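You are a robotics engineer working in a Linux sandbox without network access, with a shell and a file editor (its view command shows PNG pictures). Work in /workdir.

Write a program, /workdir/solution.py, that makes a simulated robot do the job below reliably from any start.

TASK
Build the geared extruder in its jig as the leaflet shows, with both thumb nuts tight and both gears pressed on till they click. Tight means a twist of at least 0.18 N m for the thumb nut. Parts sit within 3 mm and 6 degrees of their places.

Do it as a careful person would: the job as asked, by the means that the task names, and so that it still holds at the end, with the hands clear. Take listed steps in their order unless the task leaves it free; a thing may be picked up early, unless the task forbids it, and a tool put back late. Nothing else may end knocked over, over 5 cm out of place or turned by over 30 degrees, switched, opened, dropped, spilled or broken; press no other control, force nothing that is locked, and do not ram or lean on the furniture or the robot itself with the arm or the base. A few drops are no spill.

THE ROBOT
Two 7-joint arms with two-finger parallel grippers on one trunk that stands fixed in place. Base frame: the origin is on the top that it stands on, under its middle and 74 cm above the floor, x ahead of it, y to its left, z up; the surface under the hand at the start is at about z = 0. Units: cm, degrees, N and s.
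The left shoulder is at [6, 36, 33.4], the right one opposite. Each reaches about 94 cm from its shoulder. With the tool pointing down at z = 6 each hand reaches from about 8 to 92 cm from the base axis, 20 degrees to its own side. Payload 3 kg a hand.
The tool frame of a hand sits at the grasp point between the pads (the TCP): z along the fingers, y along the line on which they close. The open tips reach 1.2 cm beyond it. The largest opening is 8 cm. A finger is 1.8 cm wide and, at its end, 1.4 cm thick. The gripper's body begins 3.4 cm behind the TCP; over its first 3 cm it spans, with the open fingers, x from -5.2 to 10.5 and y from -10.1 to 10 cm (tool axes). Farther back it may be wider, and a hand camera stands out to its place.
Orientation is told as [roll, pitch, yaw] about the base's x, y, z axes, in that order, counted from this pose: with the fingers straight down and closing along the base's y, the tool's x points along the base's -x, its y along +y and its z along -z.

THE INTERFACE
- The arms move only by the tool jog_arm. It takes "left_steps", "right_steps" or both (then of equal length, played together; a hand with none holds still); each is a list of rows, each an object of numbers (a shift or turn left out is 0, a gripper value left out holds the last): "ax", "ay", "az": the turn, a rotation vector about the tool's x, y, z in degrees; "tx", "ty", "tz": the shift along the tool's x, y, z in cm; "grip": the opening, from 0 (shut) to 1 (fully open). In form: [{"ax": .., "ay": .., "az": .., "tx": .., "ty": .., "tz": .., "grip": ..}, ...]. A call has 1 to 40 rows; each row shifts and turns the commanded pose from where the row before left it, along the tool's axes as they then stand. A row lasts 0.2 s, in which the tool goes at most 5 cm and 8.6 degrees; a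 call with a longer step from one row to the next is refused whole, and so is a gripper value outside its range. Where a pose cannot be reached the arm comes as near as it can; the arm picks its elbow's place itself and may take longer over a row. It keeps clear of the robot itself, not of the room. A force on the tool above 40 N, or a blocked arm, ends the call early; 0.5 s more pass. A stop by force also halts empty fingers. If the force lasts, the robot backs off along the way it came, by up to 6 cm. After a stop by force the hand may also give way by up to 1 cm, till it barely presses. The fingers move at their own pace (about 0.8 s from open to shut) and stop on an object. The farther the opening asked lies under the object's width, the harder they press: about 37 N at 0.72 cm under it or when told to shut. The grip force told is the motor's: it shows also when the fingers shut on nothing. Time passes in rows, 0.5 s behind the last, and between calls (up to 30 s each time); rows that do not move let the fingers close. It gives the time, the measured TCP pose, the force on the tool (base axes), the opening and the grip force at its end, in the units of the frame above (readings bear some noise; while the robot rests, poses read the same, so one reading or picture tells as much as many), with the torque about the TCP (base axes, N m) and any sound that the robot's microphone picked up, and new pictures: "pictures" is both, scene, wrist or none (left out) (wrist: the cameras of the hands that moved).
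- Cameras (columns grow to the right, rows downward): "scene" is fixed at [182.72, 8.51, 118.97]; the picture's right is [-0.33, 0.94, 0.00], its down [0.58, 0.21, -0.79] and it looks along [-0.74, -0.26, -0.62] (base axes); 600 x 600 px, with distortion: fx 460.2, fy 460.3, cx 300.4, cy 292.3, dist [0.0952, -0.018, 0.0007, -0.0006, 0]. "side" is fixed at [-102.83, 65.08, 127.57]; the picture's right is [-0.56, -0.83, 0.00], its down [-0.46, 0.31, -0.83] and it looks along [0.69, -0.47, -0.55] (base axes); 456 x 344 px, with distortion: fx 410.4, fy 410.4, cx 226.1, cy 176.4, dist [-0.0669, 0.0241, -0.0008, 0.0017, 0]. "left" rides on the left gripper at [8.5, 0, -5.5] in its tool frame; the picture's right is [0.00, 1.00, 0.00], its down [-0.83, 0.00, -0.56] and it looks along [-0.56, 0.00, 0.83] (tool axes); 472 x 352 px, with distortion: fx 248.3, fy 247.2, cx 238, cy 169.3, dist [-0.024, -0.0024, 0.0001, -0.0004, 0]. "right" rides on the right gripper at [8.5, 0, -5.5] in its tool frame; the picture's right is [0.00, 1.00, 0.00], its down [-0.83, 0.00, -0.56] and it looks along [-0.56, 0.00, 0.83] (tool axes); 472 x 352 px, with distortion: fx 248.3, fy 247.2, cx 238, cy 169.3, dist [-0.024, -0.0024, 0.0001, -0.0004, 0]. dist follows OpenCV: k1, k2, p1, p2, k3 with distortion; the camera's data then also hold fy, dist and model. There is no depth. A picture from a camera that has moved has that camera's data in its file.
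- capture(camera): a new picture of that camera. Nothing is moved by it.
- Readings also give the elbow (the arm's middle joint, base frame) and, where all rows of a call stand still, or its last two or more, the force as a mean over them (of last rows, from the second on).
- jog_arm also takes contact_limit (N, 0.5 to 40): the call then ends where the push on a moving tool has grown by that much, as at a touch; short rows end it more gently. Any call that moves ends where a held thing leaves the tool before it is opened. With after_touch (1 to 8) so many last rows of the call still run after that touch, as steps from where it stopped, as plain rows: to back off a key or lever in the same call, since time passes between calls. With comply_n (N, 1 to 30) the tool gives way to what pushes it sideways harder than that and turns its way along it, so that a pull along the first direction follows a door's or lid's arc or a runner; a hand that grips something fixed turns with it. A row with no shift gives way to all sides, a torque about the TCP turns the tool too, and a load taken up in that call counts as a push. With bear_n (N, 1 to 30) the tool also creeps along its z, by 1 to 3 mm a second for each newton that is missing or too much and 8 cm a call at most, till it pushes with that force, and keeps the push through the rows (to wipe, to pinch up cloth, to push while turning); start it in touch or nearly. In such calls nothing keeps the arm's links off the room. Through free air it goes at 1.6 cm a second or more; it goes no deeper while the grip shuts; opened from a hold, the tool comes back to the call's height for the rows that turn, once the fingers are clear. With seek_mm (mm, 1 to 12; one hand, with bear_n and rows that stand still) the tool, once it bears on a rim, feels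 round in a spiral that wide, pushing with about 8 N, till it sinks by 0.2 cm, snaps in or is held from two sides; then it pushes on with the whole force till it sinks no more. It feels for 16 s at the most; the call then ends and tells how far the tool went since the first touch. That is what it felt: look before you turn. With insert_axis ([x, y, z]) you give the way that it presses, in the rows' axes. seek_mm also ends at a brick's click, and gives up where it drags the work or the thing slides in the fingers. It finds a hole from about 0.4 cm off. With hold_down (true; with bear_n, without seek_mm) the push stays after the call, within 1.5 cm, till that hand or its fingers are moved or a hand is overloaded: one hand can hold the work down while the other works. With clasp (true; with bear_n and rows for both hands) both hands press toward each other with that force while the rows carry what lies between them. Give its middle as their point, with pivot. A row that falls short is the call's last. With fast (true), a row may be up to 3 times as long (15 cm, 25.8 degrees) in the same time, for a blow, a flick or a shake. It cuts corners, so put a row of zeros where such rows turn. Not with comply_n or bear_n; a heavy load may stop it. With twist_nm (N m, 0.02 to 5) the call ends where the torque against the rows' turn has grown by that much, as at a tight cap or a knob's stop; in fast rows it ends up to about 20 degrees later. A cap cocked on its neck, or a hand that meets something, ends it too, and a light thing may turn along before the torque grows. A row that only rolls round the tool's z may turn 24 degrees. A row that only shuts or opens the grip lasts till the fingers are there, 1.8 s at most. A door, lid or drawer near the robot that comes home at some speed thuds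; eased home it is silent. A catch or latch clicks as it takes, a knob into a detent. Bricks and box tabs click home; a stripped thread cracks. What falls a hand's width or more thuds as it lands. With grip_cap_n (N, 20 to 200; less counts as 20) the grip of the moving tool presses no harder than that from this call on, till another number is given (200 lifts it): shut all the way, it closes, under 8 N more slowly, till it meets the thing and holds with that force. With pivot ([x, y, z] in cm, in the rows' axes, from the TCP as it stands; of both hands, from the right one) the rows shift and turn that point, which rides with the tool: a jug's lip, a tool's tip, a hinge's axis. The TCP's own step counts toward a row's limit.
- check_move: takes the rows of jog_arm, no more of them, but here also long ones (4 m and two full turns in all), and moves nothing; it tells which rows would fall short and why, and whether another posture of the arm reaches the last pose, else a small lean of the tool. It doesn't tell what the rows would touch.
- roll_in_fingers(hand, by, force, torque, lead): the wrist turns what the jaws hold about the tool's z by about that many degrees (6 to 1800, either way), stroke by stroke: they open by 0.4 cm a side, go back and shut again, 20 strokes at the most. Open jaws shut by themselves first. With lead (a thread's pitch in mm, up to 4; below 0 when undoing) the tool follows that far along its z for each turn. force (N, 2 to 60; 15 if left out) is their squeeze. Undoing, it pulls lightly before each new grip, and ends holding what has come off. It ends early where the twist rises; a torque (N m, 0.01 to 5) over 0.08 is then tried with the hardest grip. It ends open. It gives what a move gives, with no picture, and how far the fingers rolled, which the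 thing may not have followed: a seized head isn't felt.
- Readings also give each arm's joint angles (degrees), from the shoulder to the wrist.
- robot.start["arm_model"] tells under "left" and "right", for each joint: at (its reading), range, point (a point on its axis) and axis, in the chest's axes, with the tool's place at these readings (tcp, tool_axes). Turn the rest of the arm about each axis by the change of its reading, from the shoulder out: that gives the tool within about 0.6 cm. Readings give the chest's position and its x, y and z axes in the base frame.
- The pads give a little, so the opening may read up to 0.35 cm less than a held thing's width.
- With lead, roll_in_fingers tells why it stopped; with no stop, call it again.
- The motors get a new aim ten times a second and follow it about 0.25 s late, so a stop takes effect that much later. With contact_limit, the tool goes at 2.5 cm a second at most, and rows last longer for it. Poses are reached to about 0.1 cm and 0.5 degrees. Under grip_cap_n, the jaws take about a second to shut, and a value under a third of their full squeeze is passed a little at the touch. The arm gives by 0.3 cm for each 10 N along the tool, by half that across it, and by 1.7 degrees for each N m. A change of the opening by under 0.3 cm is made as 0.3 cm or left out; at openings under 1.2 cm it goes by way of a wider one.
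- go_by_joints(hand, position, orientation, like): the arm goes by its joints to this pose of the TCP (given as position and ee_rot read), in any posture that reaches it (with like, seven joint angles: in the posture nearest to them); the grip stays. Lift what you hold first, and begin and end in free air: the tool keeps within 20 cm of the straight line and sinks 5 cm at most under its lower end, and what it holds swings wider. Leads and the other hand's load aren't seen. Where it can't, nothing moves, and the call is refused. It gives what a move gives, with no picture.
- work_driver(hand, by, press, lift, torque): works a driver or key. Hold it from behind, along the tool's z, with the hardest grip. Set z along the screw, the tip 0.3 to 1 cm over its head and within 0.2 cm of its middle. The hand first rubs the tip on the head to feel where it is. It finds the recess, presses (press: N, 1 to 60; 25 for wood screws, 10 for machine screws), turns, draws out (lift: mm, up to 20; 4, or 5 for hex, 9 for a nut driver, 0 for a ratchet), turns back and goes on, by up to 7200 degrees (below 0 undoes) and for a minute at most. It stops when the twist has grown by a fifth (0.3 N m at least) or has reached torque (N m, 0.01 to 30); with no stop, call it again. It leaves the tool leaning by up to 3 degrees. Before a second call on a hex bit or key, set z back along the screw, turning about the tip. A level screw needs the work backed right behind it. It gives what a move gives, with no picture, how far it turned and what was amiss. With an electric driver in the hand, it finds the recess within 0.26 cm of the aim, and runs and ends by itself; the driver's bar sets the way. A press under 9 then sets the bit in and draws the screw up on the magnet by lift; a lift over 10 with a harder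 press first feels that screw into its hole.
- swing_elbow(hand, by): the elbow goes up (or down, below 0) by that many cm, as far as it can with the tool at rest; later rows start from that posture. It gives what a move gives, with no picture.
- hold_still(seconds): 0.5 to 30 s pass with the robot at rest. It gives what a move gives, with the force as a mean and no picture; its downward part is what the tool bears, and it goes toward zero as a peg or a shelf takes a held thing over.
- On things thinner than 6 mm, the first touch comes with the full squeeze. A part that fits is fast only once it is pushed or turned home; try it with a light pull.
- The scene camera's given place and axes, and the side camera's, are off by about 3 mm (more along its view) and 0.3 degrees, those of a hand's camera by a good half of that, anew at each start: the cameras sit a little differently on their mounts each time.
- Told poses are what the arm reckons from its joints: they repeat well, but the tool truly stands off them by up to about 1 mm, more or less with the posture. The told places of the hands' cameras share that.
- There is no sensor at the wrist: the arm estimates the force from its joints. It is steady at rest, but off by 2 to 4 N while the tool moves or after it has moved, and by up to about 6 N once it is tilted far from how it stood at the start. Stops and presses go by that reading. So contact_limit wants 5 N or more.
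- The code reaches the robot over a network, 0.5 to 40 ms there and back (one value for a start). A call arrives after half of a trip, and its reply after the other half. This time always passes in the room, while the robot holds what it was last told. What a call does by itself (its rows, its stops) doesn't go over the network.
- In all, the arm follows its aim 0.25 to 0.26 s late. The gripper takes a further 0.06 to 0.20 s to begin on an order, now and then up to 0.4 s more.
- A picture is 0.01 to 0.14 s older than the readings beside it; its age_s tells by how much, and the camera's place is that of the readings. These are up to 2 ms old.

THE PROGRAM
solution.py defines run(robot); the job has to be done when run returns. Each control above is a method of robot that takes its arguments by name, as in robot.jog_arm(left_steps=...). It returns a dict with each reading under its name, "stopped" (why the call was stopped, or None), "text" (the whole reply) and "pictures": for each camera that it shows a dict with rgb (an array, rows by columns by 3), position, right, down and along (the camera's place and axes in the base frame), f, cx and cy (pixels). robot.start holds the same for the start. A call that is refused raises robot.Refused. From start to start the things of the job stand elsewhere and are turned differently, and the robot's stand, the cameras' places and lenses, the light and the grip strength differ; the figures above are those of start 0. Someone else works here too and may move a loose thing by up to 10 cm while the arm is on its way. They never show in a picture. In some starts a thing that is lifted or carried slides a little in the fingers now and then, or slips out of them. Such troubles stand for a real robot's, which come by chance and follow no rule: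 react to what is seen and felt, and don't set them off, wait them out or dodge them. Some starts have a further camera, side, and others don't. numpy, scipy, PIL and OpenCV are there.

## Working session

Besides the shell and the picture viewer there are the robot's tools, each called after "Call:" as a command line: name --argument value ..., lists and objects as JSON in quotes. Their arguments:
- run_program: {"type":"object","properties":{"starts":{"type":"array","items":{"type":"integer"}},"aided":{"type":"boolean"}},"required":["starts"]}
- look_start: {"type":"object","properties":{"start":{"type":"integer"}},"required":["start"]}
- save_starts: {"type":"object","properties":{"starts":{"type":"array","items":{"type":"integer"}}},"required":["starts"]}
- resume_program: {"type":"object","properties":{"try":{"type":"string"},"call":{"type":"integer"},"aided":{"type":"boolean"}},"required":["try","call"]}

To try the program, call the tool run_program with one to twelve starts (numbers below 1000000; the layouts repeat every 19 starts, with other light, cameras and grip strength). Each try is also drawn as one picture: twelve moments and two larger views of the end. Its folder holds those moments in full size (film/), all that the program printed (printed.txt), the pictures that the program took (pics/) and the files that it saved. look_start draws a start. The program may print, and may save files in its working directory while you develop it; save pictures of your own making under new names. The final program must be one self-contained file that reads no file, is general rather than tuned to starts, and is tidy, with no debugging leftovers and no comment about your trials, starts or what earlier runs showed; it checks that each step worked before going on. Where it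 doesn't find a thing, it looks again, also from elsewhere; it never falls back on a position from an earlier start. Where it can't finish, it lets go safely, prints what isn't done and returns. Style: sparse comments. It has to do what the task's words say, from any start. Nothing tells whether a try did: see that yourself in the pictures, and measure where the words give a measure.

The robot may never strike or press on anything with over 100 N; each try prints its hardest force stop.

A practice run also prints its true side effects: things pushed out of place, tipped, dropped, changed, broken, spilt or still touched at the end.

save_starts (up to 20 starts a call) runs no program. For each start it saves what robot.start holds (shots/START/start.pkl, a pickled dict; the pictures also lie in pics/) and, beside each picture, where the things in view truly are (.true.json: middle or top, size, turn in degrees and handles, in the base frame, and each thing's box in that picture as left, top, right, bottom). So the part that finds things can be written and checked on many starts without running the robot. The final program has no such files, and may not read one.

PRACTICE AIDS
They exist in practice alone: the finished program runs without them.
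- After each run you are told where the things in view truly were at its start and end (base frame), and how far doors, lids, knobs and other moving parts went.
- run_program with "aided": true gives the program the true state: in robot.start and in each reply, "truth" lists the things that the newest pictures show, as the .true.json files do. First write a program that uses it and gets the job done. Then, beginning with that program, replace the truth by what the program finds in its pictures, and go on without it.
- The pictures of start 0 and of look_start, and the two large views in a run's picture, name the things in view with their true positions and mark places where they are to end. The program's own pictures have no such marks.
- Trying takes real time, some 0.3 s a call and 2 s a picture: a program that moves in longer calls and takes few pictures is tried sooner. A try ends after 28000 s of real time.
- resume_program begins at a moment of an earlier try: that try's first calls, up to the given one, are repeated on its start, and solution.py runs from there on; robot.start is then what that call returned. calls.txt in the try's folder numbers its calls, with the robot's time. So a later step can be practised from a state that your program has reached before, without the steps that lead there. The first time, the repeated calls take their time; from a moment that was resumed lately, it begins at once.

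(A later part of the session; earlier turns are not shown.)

Call:
run_program --starts '[72,73,74,75,76,77,78,79,80,85,87,88]' --aided true

```text
start 72: the program ran to its end; ended at 1088 s after 468 calls; force stops 0; side effects: ex spring on the floor; picture: runs/038_start72/film.png
truly, at the start (base frame, cm): extruder motor middle [40.7, -1.3, 4.0], turned -176.0 degrees; sealed bearing middle [75.7, -3.0, 2.0], turned 180.0 degrees; drive shaft middle [64.2, -3.0, 3.4], turned 180.0 degrees; idler arm middle [73.1, 10.1, 2.0], turned -32.0 degrees; sealed bearing middle [70.2, -3.0, 2.0], turned 180.0 degrees; idler spring middle [65.5, 7.0, 1.4], turned -72.0 degrees; filament guide middle [66.0, -7.8, 1.8], turned 56.0 degrees; cover plate middle [47.7, -9.0, 2.1], turned -180.0 degrees; thumb nut middle [56.6, 12.9, 1.6], turned -156.0 degrees; small gear middle [49.0, -15.0, 1.9], turned 93.0 degrees; large gear middle [20.3, -6.1, 1.9], turned 170.0 degrees; extruder leaflet middle [45.2, -31.1, 13.3], turned 178.0 degrees; extruder frame middle [47.7, 6.0, 3.6], turned -180.0 degrees; extruder kit board middle [47.7, -1.5, 1.0], turned -180.0 degrees
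truly, at the end (base frame, cm): extruder motor middle [50.9, 6.1, 4.5], turned -90.0 degrees; sealed bearing middle [44.4, 6.0, 4.2], turned -138.0 degrees; idler arm middle [44.0, 6.7, 4.0], turned 179.0 degrees; sealed bearing middle [46.3, 6.0, 3.4], turned -120.0 degrees; idler spring middle [118.8, 55.1, -72.9], turned 0.0 degrees; filament guide middle [66.0, -7.8, 1.8], turned 56.0 degrees; cover plate middle [47.7, -9.0, 2.1], turned 180.0 degrees; thumb nut middle [20.4, -15.3, 1.6], turned -149.0 degrees; thumb nut middle [56.6, 12.9, 1.6], turned -156.0 degrees; small gear middle [49.0, -15.0, 1.9], turned 93.0 degrees; large gear middle [20.3, -6.1, 1.9], turned 170.0 degrees; extruder leaflet middle [45.2, -31.1, 13.3], turned 178.0 degrees
idler bearing: it slipped out of the fingers
idler bearing: the fingers cannot get at it
spring: it slipped out of the fingers
spring: it is not to be seen
spring: it is not to be seen
spring: it is not to be seen
spring: it is not to be seen
spring: it is not to be seen
spring: it is not to be seen
spring: it is not to be seen
Stopped: the spring could not be built in.
Not done: the spring is not built in; the filament guide is not built in; the cover plate is not built in; the first thumb nut is not built in; the second thumb nut is not built in; the small gear is not built in; the large gear is not built in.
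built 5

start 73: the program ran to its end; ended at 1463 s after 546 calls; force stops 0; side effects: none; picture: runs/038_start73/film.png
truly, at the start (base frame, cm): extruder motor middle [41.6, 14.9, 4.0], turned -174.0 degrees; sealed bearing middle [75.7, -3.0, 2.0], turned -180.0 degrees; drive shaft middle [64.2, -3.0, 3.4], turned -180.0 degrees; idler arm middle [75.0, -19.4, 1.6], turned -60.0 degrees; sealed bearing middle [70.2, -3.0, 2.0], turned -180.0 degrees; idler spring middle [63.3, 1.6, 1.4], turned 30.0 degrees; filament guide middle [71.3, 11.1, 1.8], turned 128.0 degrees; cover plate middle [47.7, -9.0, 2.1], turned -180.0 degrees; thumb nut middle [34.1, 12.6, 1.6], turned 84.0 degrees; thumb nut middle [15.9, 1.1, 1.6], turned 122.0 degrees; small gear middle [27.9, 2.0, 1.9], turned 13.0 degrees; large gear middle [26.8, -13.2, 1.9], turned 176.0 degrees; extruder leaflet middle [49.1, -31.5, 13.3], turned -179.0 degrees; extruder kit board middle [47.7, -1.5, 1.0], turned -180.0 degrees; extruder frame middle [47.7, 6.0, 3.6], turned -180.0 degrees
truly, at the end (base frame, cm): extruder motor middle [50.9, 6.0, 4.5], turned -90.0 degrees; sealed bearing middle [44.4, 6.0, 4.2], turned 106.0 degrees; drive shaft middle [46.5, 6.0, 5.5], turned -102.0 degrees; idler arm middle [44.0, 6.7, 4.0], turned 179.0 degrees; sealed bearing middle [46.4, 6.0, 3.4], turned -116.0 degrees; idler spring middle [42.2, 7.9, 3.6], turned 0.0 degrees; filament guide middle [46.0, 8.7, 4.0], turned 180.0 degrees; cover plate middle [47.7, 5.9, 5.5], turned 180.0 degrees; thumb nut middle [41.2, 6.0, 6.6], turned 118.0 degrees; thumb nut middle [54.3, 6.0, 6.6], turned 154.0 degrees; small gear middle [50.9, 6.0, 7.0], turned -98.0 degrees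; large gear middle [46.5, 6.0, 7.0], turned -69.0 degrees; extruder leaflet middle [49.1, -31.5, 13.3], turned -179.0 degrees
idler arm: it slipped out of the fingers
spring: it slipped out of the fingers
The extruder is built.
built 12

start 74: the program ran to its end; ended at 1595 s after 587 calls; force stops 0; side effects: none; picture: runs/038_start74/film.png
truly, at the start (base frame, cm): extruder motor middle [54.0, 14.6, 4.0], turned -95.0 degrees; sealed bearing middle [75.7, -3.0, 2.0], turned -180.0 degrees; drive shaft middle [64.2, -3.0, 3.4], turned -180.0 degrees; idler arm middle [58.7, -12.2, 1.8], turned -10.0 degrees; sealed bearing middle [70.2, -3.0, 2.0], turned -180.0 degrees; idler spring middle [79.1, -9.3, 1.4], turned 96.0 degrees; filament guide middle [68.6, 11.6, 1.8], turned -37.0 degrees; cover plate middle [47.7, -9.0, 2.1], turned -180.0 degrees; thumb nut middle [35.5, -11.4, 1.6], turned -99.0 degrees; thumb nut middle [15.9, -13.8, 1.6], turned 84.0 degrees; small gear middle [37.6, -0.3, 1.9], turned -109.0 degrees; large gear middle [17.0, 6.9, 1.9], turned -86.0 degrees; extruder leaflet middle [49.8, -30.7, 13.3], turned 179.0 degrees; extruder frame middle [47.7, 6.0, 3.6], turned -180.0 degrees; extruder kit board middle [47.7, -1.5, 1.0], turned -180.0 degrees
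truly, at the end (base frame, cm): extruder motor middle [51.0, 5.9, 4.5], turned 0.0 degrees; sealed bearing middle [44.5, 6.0, 4.2], turned 118.0 degrees; drive shaft middle [46.6, 6.0, 5.5], turned -105.0 degrees; idler arm middle [44.2, 6.7, 4.0], turned 179.0 degrees; sealed bearing middle [46.5, 6.0, 3.4], turned -110.0 degrees; idler spring middle [42.2, 8.1, 3.6], turned -180.0 degrees; filament guide middle [46.0, 8.8, 4.0], turned -180.0 degrees; cover plate middle [47.9, 6.0, 5.5], turned 180.0 degrees; thumb nut middle [41.3, 6.0, 6.6], turned 137.0 degrees; thumb nut middle [54.4, 6.0, 6.6], turned -31.0 degrees; small gear middle [51.1, 5.9, 7.0], turned -25.0 degrees; large gear middle [46.6, 6.0, 7.0], turned 88.0 degrees; extruder leaflet middle [49.8, -30.7, 13.3], turned 179.0 degrees
spring: it slipped out of the fingers
second thumb nut: the arm did not get there (None)
large gear: it slipped out of the fingers
The extruder is built.
built 12

start 75: the program ran to its end; ended at 1765 s after 622 calls; force stops 0; side effects: none; picture: runs/038_start75/film.png
truly, at the start (base frame, cm): extruder motor middle [53.0, 14.3, 4.0], turned -41.0 degrees; sealed bearing middle [75.7, -3.0, 2.0], turned -180.0 degrees; drive shaft middle [64.2, -3.0, 3.4], turned -180.0 degrees; idler arm middle [76.4, 8.6, 2.6], turned -146.0 degrees; sealed bearing middle [70.2, -3.0, 2.0], turned -180.0 degrees; idler spring middle [76.8, -9.6, 1.4], turned -6.0 degrees; filament guide middle [59.8, 0.9, 1.8], turned -128.0 degrees; cover plate middle [47.7, -9.0, 2.1], turned -180.0 degrees; thumb nut middle [59.9, 6.7, 1.6], turned -89.0 degrees; thumb nut middle [38.3, -14.2, 1.6], turned 170.0 degrees; small gear middle [32.3, -6.4, 1.9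], turned 93.0 degrees; large gear middle [19.9, -7.0, 1.9], turned 162.0 degrees; extruder leaflet middle [45.6, -31.3, 13.3], turned 180.0 degrees; extruder frame middle [47.7, 6.0, 3.6], turned -180.0 degrees; extruder kit board middle [47.7, -1.5, 1.0], turned -180.0 degrees
truly, at the end (base frame, cm): extruder motor middle [51.0, 5.9, 4.5], turned 0.0 degrees; drive shaft middle [46.5, 5.9, 5.5], turned 173.0 degrees; idler arm middle [44.1, 6.7, 4.0], turned 178.0 degrees; idler spring middle [42.3, 8.0, 3.6], turned 0.0 degrees; filament guide middle [46.0, 8.7, 4.0], turned 180.0 degrees; cover plate middle [47.8, 5.9, 5.5], turned 180.0 degrees; thumb nut middle [41.3, 5.9, 6.6], turned -121.0 degrees; thumb nut middle [54.4, 5.9, 6.6], turned 63.0 degrees; small gear middle [51.0, 5.9, 7.0], turned -154.0 degrees; large gear middle [46.5, 5.9, 7.0], turned -82.0 degrees; extruder leaflet middle [45.6, -31.3, 13.3], turned 180.0 degrees
drive shaft: it slipped out of the fingers
filament guide: it has left its socket, and the cover plate is in the way
filament guide: it has left its socket, and the cover plate is in the way
The extruder is built.
built 12

start 76: the program ran to its end; ended at 2273 s after 792 calls; force stops 0; side effects: none; picture: runs/038_start76/film.png
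truly, at the start (base frame, cm): extruder motor middle [72.5, 13.0, 4.0], turned -129.0 degrees; sealed bearing middle [75.7, -3.0, 2.0], turned 180.0 degrees; drive shaft middle [64.2, -3.0, 3.4], turned 180.0 degrees; idler arm middle [73.0, -14.5, 1.8], turned 103.0 degrees; sealed bearing middle [70.2, -3.0, 2.0], turned 180.0 degrees; idler spring middle [77.8, 6.7, 1.4], turned -98.0 degrees; filament guide middle [38.6, -1.7, 1.8], turned -112.0 degrees; cover plate middle [47.7, -9.0, 2.1], turned -180.0 degrees; thumb nut middle [14.9, 1.4, 1.6], turned 125.0 degrees; thumb nut middle [22.8, -0.8, 1.6], turned 141.0 degrees; small gear middle [15.5, -12.4, 1.9], turned 83.0 degrees; large gear middle [29.5, -10.7, 1.9], turned -111.0 degrees; extruder frame middle [47.7, 6.0, 3.6], turned -180.0 degrees; extruder leaflet middle [47.5, -30.2, 13.3], turned 180.0 degrees; extruder kit board middle [47.7, -1.5, 1.0], turned -180.0 degrees
truly, at the end (base frame, cm): extruder motor middle [51.0, 5.9, 4.5], turned -90.0 degrees; drive shaft middle [46.4, 5.9, 5.5], turned -106.0 degrees; idler arm middle [44.0, 6.7, 4.0], turned -180.0 degrees; idler spring middle [42.1, 7.9, 3.6], turned 0.0 degrees; filament guide middle [46.0, 8.7, 4.0], turned -180.0 degrees; cover plate middle [47.7, 6.0, 5.5], turned 180.0 degrees; thumb nut middle [54.3, 6.0, 6.6], turned 140.0 degrees; thumb nut middle [41.2, 6.0, 6.6], turned 168.0 degrees; small gear middle [51.0, 6.0, 7.0], turned 24.0 degrees; large gear middle [46.4, 5.9, 7.0], turned 83.0 degrees; extruder leaflet middle [47.5, -30.2, 13.3], turned 180.0 degrees
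drive shaft: it slipped out of the fingers
idler bearing: it slipped out of the fingers
idler bearing: it is no longer where it was
Looking at the large gear: the arm did not get there (None)
filament guide: it has left its socket, and the cover plate is in the way
filament guide: it has left its socket, and the cover plate is in the way
filament guide: it has left its socket, and the cover plate is in the way
The extruder is built.
built 12

start 77: the program ran to its end; ended at 1561 s after 575 calls; force stops 0; side effects: none; picture: runs/038_start77/film.png
truly, at the start (base frame, cm): extruder motor middle [40.8, -2.3, 4.0], turned -130.0 degrees; sealed bearing middle [75.7, -3.0, 2.0], turned 180.0 degrees; drive shaft middle [64.2, -3.0, 3.4], turned 180.0 degrees; idler arm middle [64.6, -10.2, 1.8], turned 173.0 degrees; sealed bearing middle [70.2, -3.0, 2.0], turned 180.0 degrees; idler spring middle [80.3, -12.2, 1.4], turned -8.0 degrees; filament guide middle [67.5, 14.6, 1.8], turned 55.0 degrees; cover plate middle [47.7, -9.0, 2.1], turned -180.0 degrees; thumb nut middle [25.7, 11.4, 1.6], turned 50.0 degrees; thumb nut middle [55.2, 13.9, 1.6], turned 146.0 degrees; small gear middle [46.3, -16.8, 1.9], turned 135.0 degrees; large gear middle [33.9, 12.0, 1.9], turned -109.0 degrees; extruder leaflet middle [50.7, -30.4, 13.3], turned -178.0 degrees; extruder frame middle [47.7, 6.0, 3.6], turned -180.0 degrees; extruder kit board middle [47.7, -1.5, 1.0], turned -180.0 degrees
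truly, at the end (base frame, cm): extruder motor middle [51.0, 5.9, 4.5], turned 0.0 degrees; drive shaft middle [46.5, 5.9, 5.5], turned -97.0 degrees; idler arm middle [44.1, 6.7, 4.0], turned 179.0 degrees; idler spring middle [42.2, 7.8, 3.6], turned 0.0 degrees; filament guide middle [46.0, 8.7, 4.0], turned 179.0 degrees; cover plate middle [47.8, 5.9, 5.5], turned 180.0 degrees; thumb nut middle [54.3, 5.9, 6.6], turned 67.0 degrees; thumb nut middle [41.2, 5.9, 6.6], turned -156.0 degrees; small gear middle [51.0, 5.9, 7.0], turned -131.0 degrees; large gear middle [46.5, 5.9, 7.0], turned -27.0 degrees; extruder leaflet middle [50.7, -30.4, 13.3], turned -178.0 degrees
The extruder is built.
built 12

start 78: the program ran to its end; ended at 1784 s after 643 calls; force stops 0; side effects: none; picture: runs/038_start78/film.png
truly, at the start (base frame, cm): extruder motor middle [60.6, -10.5, 4.0], turned -153.0 degrees; sealed bearing middle [75.7, -3.0, 2.0], turned 180.0 degrees; drive shaft middle [64.2, -3.0, 3.4], turned 180.0 degrees; idler arm middle [80.8, 3.1, 1.8], turned 154.0 degrees; sealed bearing middle [70.2, -3.0, 2.0], turned 180.0 degrees; idler spring middle [52.8, 13.0, 1.4], turned -93.0 degrees; filament guide middle [76.0, -11.9, 1.8], turned -158.0 degrees; cover plate middle [47.7, -9.0, 2.1], turned -180.0 degrees; thumb nut middle [42.8, -16.2, 1.6], turned -103.0 degrees; thumb nut middle [19.8, 11.5, 1.6], turned -120.0 degrees; small gear middle [20.1, 6.1, 1.9], turned -83.0 degrees; large gear middle [31.7, -5.6, 1.9], turned 44.0 degrees; extruder leaflet middle [47.7, -29.5, 13.3], turned 180.0 degrees; extruder frame middle [47.7, 6.0, 3.6], turned -180.0 degrees; extruder kit board middle [47.7, -1.5, 1.0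], turned -180.0 degrees
truly, at the end (base frame, cm): extruder motor middle [50.8, 6.1, 4.5], turned -90.0 degrees; sealed bearing middle [44.3, 6.1, 4.2], turned 112.0 degrees; drive shaft middle [46.3, 6.0, 5.5], turned -106.0 degrees; idler arm middle [44.0, 6.8, 4.0], turned 178.0 degrees; sealed bearing middle [46.3, 6.0, 3.4], turned -108.0 degrees; idler spring middle [42.0, 8.2, 3.6], turned 0.0 degrees; filament guide middle [45.9, 8.8, 4.0], turned -180.0 degrees; cover plate middle [47.7, 6.0, 5.5], turned -180.0 degrees; thumb nut middle [54.2, 6.1, 6.6], turned 159.0 degrees; thumb nut middle [41.1, 6.1, 6.6], turned -104.0 degrees; small gear middle [50.8, 6.1, 7.0], turned 99.0 degrees; large gear middle [46.3, 6.0, 7.0], turned -48.0 degrees; extruder leaflet middle [47.7, -29.5, 13.3], turned 180.0 degrees
spring: it slipped out of the fingers
small gear: it slipped out of the fingers
small gear: it slipped out of the fingers
filament guide: it has left its socket, and the cover plate is in the way
filament guide: it has left its socket, and the cover plate is in the way
The extruder is built.
built 12

start 79: the program ran to its end; ended at 2192 s after 760 calls; force stops 0; side effects: none; picture: runs/038_start79/film.png
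truly, at the start (base frame, cm): extruder motor middle [69.6, -15.2, 4.0], turned -33.0 degrees; sealed bearing middle [75.7, -3.0, 2.0], turned -180.0 degrees; drive shaft middle [64.2, -3.0, 3.4], turned 180.0 degrees; idler arm middle [79.3, 14.2, 1.8], turned 123.0 degrees; sealed bearing middle [70.2, -3.0, 2.0], turned -180.0 degrees; idler spring middle [56.0, 0.5, 1.4], turned 63.0 degrees; filament guide middle [46.0, -14.9, 1.8], turned -123.0 degrees; cover plate middle [47.7, -9.0, 2.1], turned -180.0 degrees; thumb nut middle [14.6, 10.9, 1.6], turned 42.0 degrees; thumb nut middle [24.2, -16.6, 1.6], turned -136.0 degrees; small gear middle [41.1, -3.1, 1.9], turned 45.0 degrees; large gear middle [13.5, -8.4, 1.8], turned 71.0 degrees; extruder leaflet middle [46.1, -30.7, 13.3], turned -178.0 degrees; extruder frame middle [47.7, 6.0, 3.6], turned -180.0 degrees; extruder kit board middle [47.7, -1.5, 1.0], turned -180.0 degrees; blue network lead middle [93.0, 12.8, 0.3]
truly, at the end (base frame, cm): extruder motor middle [51.0, 6.1, 4.5], turned -89.0 degrees; sealed bearing middle [44.4, 6.1, 4.2], turned 105.0 degrees; drive shaft middle [46.5, 6.1, 5.5], turned -104.0 degrees; idler arm middle [44.1, 6.9, 4.0], turned 178.0 degrees; sealed bearing middle [46.4, 6.1, 3.4], turned -112.0 degrees; cover plate middle [47.7, 6.1, 5.5], turned -180.0 degrees; thumb nut middle [41.2, 6.1, 6.6], turned 56.0 degrees; thumb nut middle [54.3, 6.1, 6.6], turned -100.0 degrees; small gear middle [51.0, 6.1, 7.0], turned -31.0 degrees; large gear middle [46.5, 6.1, 7.0], turned -101.0 degrees; extruder leaflet middle [46.1, -30.7, 13.3], turned -178.0 degrees
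motor: it slipped out of the fingers
large gear: it slipped out of the fingers
large gear: the fingers did not close on it
filament guide: it has left its socket, and the cover plate is in the way
The extruder is built.
built 12

start 80: the program ran to its end; ended at 1892 s after 688 calls; force stops 0; side effects: none; picture: runs/038_start80/film.png
truly, at the start (base frame, cm): extruder motor middle [59.5, -10.0, 4.0], turned 158.0 degrees; sealed bearing middle [75.7, -3.0, 2.0], turned -180.0 degrees; drive shaft middle [64.2, -3.0, 3.4], turned -180.0 degrees; idler arm middle [78.0, -15.2, 1.8], turned -130.0 degrees; sealed bearing middle [70.2, -3.0, 2.0], turned -180.0 degrees; idler spring middle [65.9, -11.0, 1.4], turned -15.0 degrees; filament guide middle [85.1, 0.3, 1.0], turned -64.0 degrees; cover plate middle [47.7, -9.0, 2.1], turned -180.0 degrees; thumb nut middle [32.1, 13.3, 1.6], turned 163.0 degrees; thumb nut middle [42.9, -14.6, 1.6], turned -97.0 degrees; small gear middle [19.8, -14.9, 1.9], turned -129.0 degrees; large gear middle [44.3, 14.9, 1.9], turned 16.0 degrees; extruder leaflet middle [44.4, -30.3, 13.3], turned 180.0 degrees; extruder frame middle [47.7, 6.0, 3.6], turned -180.0 degrees; extruder kit board middle [47.7, -1.5, 1.0], turned -180.0 degrees
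truly, at the end (base frame, cm): extruder motor middle [51.0, 6.1, 4.5], turned -91.0 degrees; sealed bearing middle [44.4, 6.1, 4.2], turned 110.0 degrees; drive shaft middle [46.4, 5.9, 5.5], turned -62.0 degrees; idler arm middle [44.1, 6.8, 4.0], turned -180.0 degrees; idler spring middle [42.3, 8.1, 3.6], turned 0.0 degrees; filament guide middle [46.0, 8.8, 4.0], turned 180.0 degrees; cover plate middle [47.7, 6.0, 5.5], turned 180.0 degrees; thumb nut middle [41.3, 6.1, 6.6], turned -169.0 degrees; thumb nut middle [54.4, 6.0, 6.6], turned 139.0 degrees; small gear middle [51.0, 6.1, 7.0], turned 66.0 degrees; large gear middle [46.4, 5.9, 7.0], turned 31.0 degrees; extruder leaflet middle [44.4, -30.3, 13.3], turned 180.0 degrees
drive shaft: it slipped out of the fingers
idler arm: it slipped out of the fingers
filament guide: it slipped out of the fingers
small gear: it slipped out of the fingers
small gear: it slipped out of the fingers
The extruder is built.
built 12

start 85: the program ran to its end; ended at 1649 s after 607 calls; force stops 0; side effects: none; picture: runs/038_start85/film.png
truly, at the start (base frame, cm): extruder motor middle [57.3, -2.7, 4.0], turned 100.0 degrees; sealed bearing middle [75.7, -3.0, 2.0], turned -180.0 degrees; drive shaft middle [64.2, -3.0, 3.4], turned 180.0 degrees; idler arm middle [85.0, -7.1, 1.0], turned -162.0 degrees; sealed bearing middle [70.2, -3.0, 2.0], turned -180.0 degrees; idler spring middle [76.5, 0.5, 1.4], turned 163.0 degrees; filament guide middle [80.3, 8.5, 1.8], turned 59.0 degrees; cover plate middle [47.7, -9.0, 2.1], turned -180.0 degrees; thumb nut middle [35.3, -8.7, 1.6], turned 169.0 degrees; thumb nut middle [37.9, -1.2, 1.6], turned -80.0 degrees; small gear middle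 [43.7, 13.6, 1.9], turned 4.0 degrees; large gear middle [16.6, 11.2, 1.9], turned -84.0 degrees; extruder leaflet middle [44.9, -31.1, 13.3], turned -180.0 degrees; extruder frame middle [47.7, 6.0, 3.6], turned -180.0 degrees; extruder kit board middle [47.7, -1.5, 1.0], turned -180.0 degrees
truly, at the end (base frame, cm): extruder motor middle [50.9, 6.0, 4.5], turned 180.0 degrees; sealed bearing middle [44.3, 6.1, 4.2], turned 106.0 degrees; drive shaft middle [46.4, 6.0, 5.5], turned 10.0 degrees; idler arm middle [44.0, 6.8, 4.0], turned -179.0 degrees; sealed bearing middle [46.4, 6.0, 3.4], turned -31.0 degrees; idler spring middle [42.0, 8.1, 3.6], turned 180.0 degrees; filament guide middle [46.0, 8.8, 4.0], turned 180.0 degrees; cover plate middle [47.8, 6.0, 5.5], turned 180.0 degrees; thumb nut middle [54.3, 6.0, 6.6], turned -148.0 degrees; thumb nut middle [41.2, 6.0, 6.6], turned -25.0 degrees; small gear middle [50.9, 6.0, 7.0], turned -66.0 degrees; large gear middle [46.4, 6.0, 7.0], turned 154.0 degrees; extruder leaflet middle [44.9, -31.1, 13.3], turned -180.0 degrees
drive shaft: it slipped out of the fingers
spring: it is no longer where it was
large gear: it slipped out of the fingers
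The extruder is built.
built 12

start 87: the program ran to its end; ended at 1539 s after 557 calls; force stops 0; side effects: none; picture: runs/038_start87/film.png
truly, at the start (base frame, cm): extruder motor middle [69.3, 12.9, 4.0], turned 147.0 degrees; sealed bearing middle [75.7, -3.0, 2.0], turned 180.0 degrees; drive shaft middle [64.2, -3.0, 3.4], turned 180.0 degrees; idler arm middle [57.4, 12.8, 1.8], turned -119.0 degrees; sealed bearing middle [70.2, -3.0, 2.0], turned 180.0 degrees; idler spring middle [83.3, -1.3, 0.6], turned 91.0 degrees; filament guide middle [52.2, -2.2, 1.8], turned -104.0 degrees; cover plate middle [47.7, -9.0, 2.1], turned -180.0 degrees; thumb nut middle [27.4, -15.3, 1.6], turned -144.0 degrees; thumb nut middle [28.0, -4.4, 1.6], turned 76.0 degrees; small gear middle [22.7, 1.1, 1.9], turned 70.0 degrees; large gear middle [14.1, 2.9, 1.9], turned -81.0 degrees; extruder leaflet middle [47.3, -30.4, 13.3], turned -178.0 degrees; extruder frame middle [47.7, 6.0, 3.6], turned -180.0 degrees; extruder kit board middle [47.7, -1.5, 1.0], turned -180.0 degrees
truly, at the end (base frame, cm): extruder motor middle [51.0, 5.9, 4.5], turned 180.0 degrees; drive shaft middle [46.5, 5.9, 5.5], turned -105.0 degrees; idler arm middle [44.1, 6.7, 4.0], turned 179.0 degrees; idler spring middle [42.1, 8.1, 3.6], turned 180.0 degrees; filament guide middle [46.0, 8.7, 4.0], turned 180.0 degrees; cover plate middle [47.8, 6.0, 5.5], turned 180.0 degrees; thumb nut middle [54.3, 5.9, 6.6], turned 114.0 degrees; thumb nut middle [41.2, 6.0, 6.6], turned 120.0 degrees; small gear middle [51.0, 5.9, 7.0], turned 161.0 degrees; large gear middle [46.5, 5.9, 7.0], turned 38.0 degrees; extruder leaflet middle [47.3, -30.4, 13.3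], turned -178.0 degrees
spring: it slipped out of the fingers
The extruder is built.
built 12

start 88: the program ran to its end; ended at 1148 s after 331 calls; force stops 0; side effects: none; picture: runs/038_start88/film.png
truly, at the start (base frame, cm): extruder motor middle [75.5, -10.2, 4.0], turned -19.0 degrees; sealed bearing middle [75.7, -3.0, 2.0], turned -180.0 degrees; drive shaft middle [64.2, -3.0, 3.4], turned -180.0 degrees; idler arm middle [65.2, 9.5, 2.2], turned 29.0 degrees; sealed bearing middle [70.2, -3.0, 2.0], turned -180.0 degrees; idler spring middle [84.2, -3.1, 0.6], turned 21.0 degrees; filament guide middle [76.3, 1.0, 1.8], turned -174.0 degrees; cover plate middle [47.7, -9.0, 2.1], turned -180.0 degrees; thumb nut middle [47.8, -15.4, 1.6], turned -9.0 degrees; thumb nut middle [35.0, 7.7, 1.6], turned -118.0 degrees; large gear middle [17.0, -6.9, 1.9], turned -78.0 degrees; extruder leaflet middle [49.3, -30.8, 13.3], turned -179.0 degrees; extruder kit board middle [47.7, -1.5, 1.0], turned -180.0 degrees; extruder frame middle [47.7, 6.0, 3.6], turned -180.0 degrees
truly, at the end (base frame, cm): extruder motor middle [50.9, 6.0, 4.5], turned -90.0 degrees; sealed bearing middle [44.3, 6.1, 4.2], turned 116.0 degrees; drive shaft middle [46.5, 6.1, 5.5], turned 107.0 degrees; idler arm middle [44.0, 6.8, 4.0], turned 180.0 degrees; sealed bearing middle [46.5, 6.1, 3.4], turned 113.0 degrees; idler spring middle [42.1, 8.1, 3.6], turned 3.0 degrees; filament guide middle [45.8, 8.4, 4.5], turned 134.0 degrees; cover plate middle [47.7, -9.0, 2.1], turned -180.0 degrees; thumb nut middle [47.8, -15.4, 1.6], turned -9.0 degrees; thumb nut middle [35.0, 7.7, 1.6], turned -118.0 degrees; large gear middle [17.0,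 -6.9, 1.9], turned -78.0 degrees; extruder leaflet middle [49.3, -30.8, 13.3], turned -179.0 degrees
spring: it slipped out of the fingers
filament guide: it slipped out of the fingers
filament guide: the fingers cannot get at it
filament guide: the fingers cannot get at it
filament guide: the fingers cannot get at it
filament guide: the fingers cannot get at it
filament guide: the fingers cannot get at it
filament guide: the fingers cannot get at it
filament guide: the fingers cannot get at it
Stopped: the filament guide could not be built in.
Not done: the filament guide is not built in; the cover plate is not built in; the first thumb nut is not built in; the second thumb nut is not built in; the small gear is not built in; the large gear is not built in.
built 6
```

```bash
cd /workdir && python3 dev/mk.py final && wc -l solution.py && ls runs | tail -15
```

```text
1853 lines
loads; undefined: set()
1853 solution.py
035_start71
036_start64
037_start64
038_start72
038_start73
038_start74
038_start75
038_start76
038_start77
038_start78
038_start79
038_start80
038_start85
038_start87
038_start88
```

```bash
cd /workdir && cat dev/l.py && wc -l dev/p*.py && grep -n -i "drop\|mishap\|slip" runs/038_start88/log.txt | head -40; echo ----; grep -n -i "drop\|mishap\|slip" runs/038_start72/log.txt | head -40
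```

```text
"""l.py run [from to] [-v]: compact log"""
import sys,re
a=[x for x in sys.argv[1:] if x[0]!='-'];lo,hi=(int(a[1]),int(a[2])) if len(a)>1 else (0,1e9)
for l in open('/workdir/runs/%s/log.txt'%a[0].replace('_','_start')):
    m=re.match(r'\[(\d+) ',l)
    if m and not lo<=int(m[1])<=hi: continue
    l=re.sub(r" ?'stops so far': '[^']*'| ?'head pan,? tilt': \[.*?\]",'',l).replace(' {}','').replace("{'pictures': 'wrist'} ",'')
    l=re.sub(r"\] \{'(grip_cap_n|twist_nm|bear_n)': (200|20|0.25|0.4|12|21|5)\} p",'] p',l)
    if re.match(r'\[\d+ \d+\] p \[',l): continue
    if '-v' not in sys.argv and re.match(r'\[\d+ \d+\] (settle|track|load|plan|swin)',l): continue
    l=re.sub(r'stopped in row (\d+) \(\w+ hand\): ',r'r\1 ',l);l=re.sub(r'( \(the readings.*?|; the commanded.*?)(?= p \[| \{)','',l)
    l=l.replace("' since the first touch': ",'').replace("'",'').replace('the torque grew by the amount asked','TWIST').replace('the force on the tool passed its limit at','FORCE').replace(' tilt 0.0','').replace('examine','ex')
    print(re.sub(r'^\[(\d+) \d+\]',r'\1',l.rstrip())[:210])
  203 dev/p1_geom.py
  236 dev/p2_kit.py
  312 dev/p3_vision.py
  206 dev/p4_world.py
  196 dev/p5_arm.py
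  101 dev/p6_plan.py
  599 dev/p7_job.py
 1853 total
131:[194 528] PRINT spring: it slipped out of the fingers
174:[260 697] DROP filament guide [45.94 8.23 11.9]
175:[261 698] PRINT filament guide: it slipped out of the fingers
----
107:[171 443] DROP bearing [49.27 5.82 11.18]
108:[172 444] PRINT idler bearing: it slipped out of the fingers
167:[259 731] DROP spring [45.87 7.45 11.54]
168:[260 732] PRINT spring: it slipped out of the fingers
```

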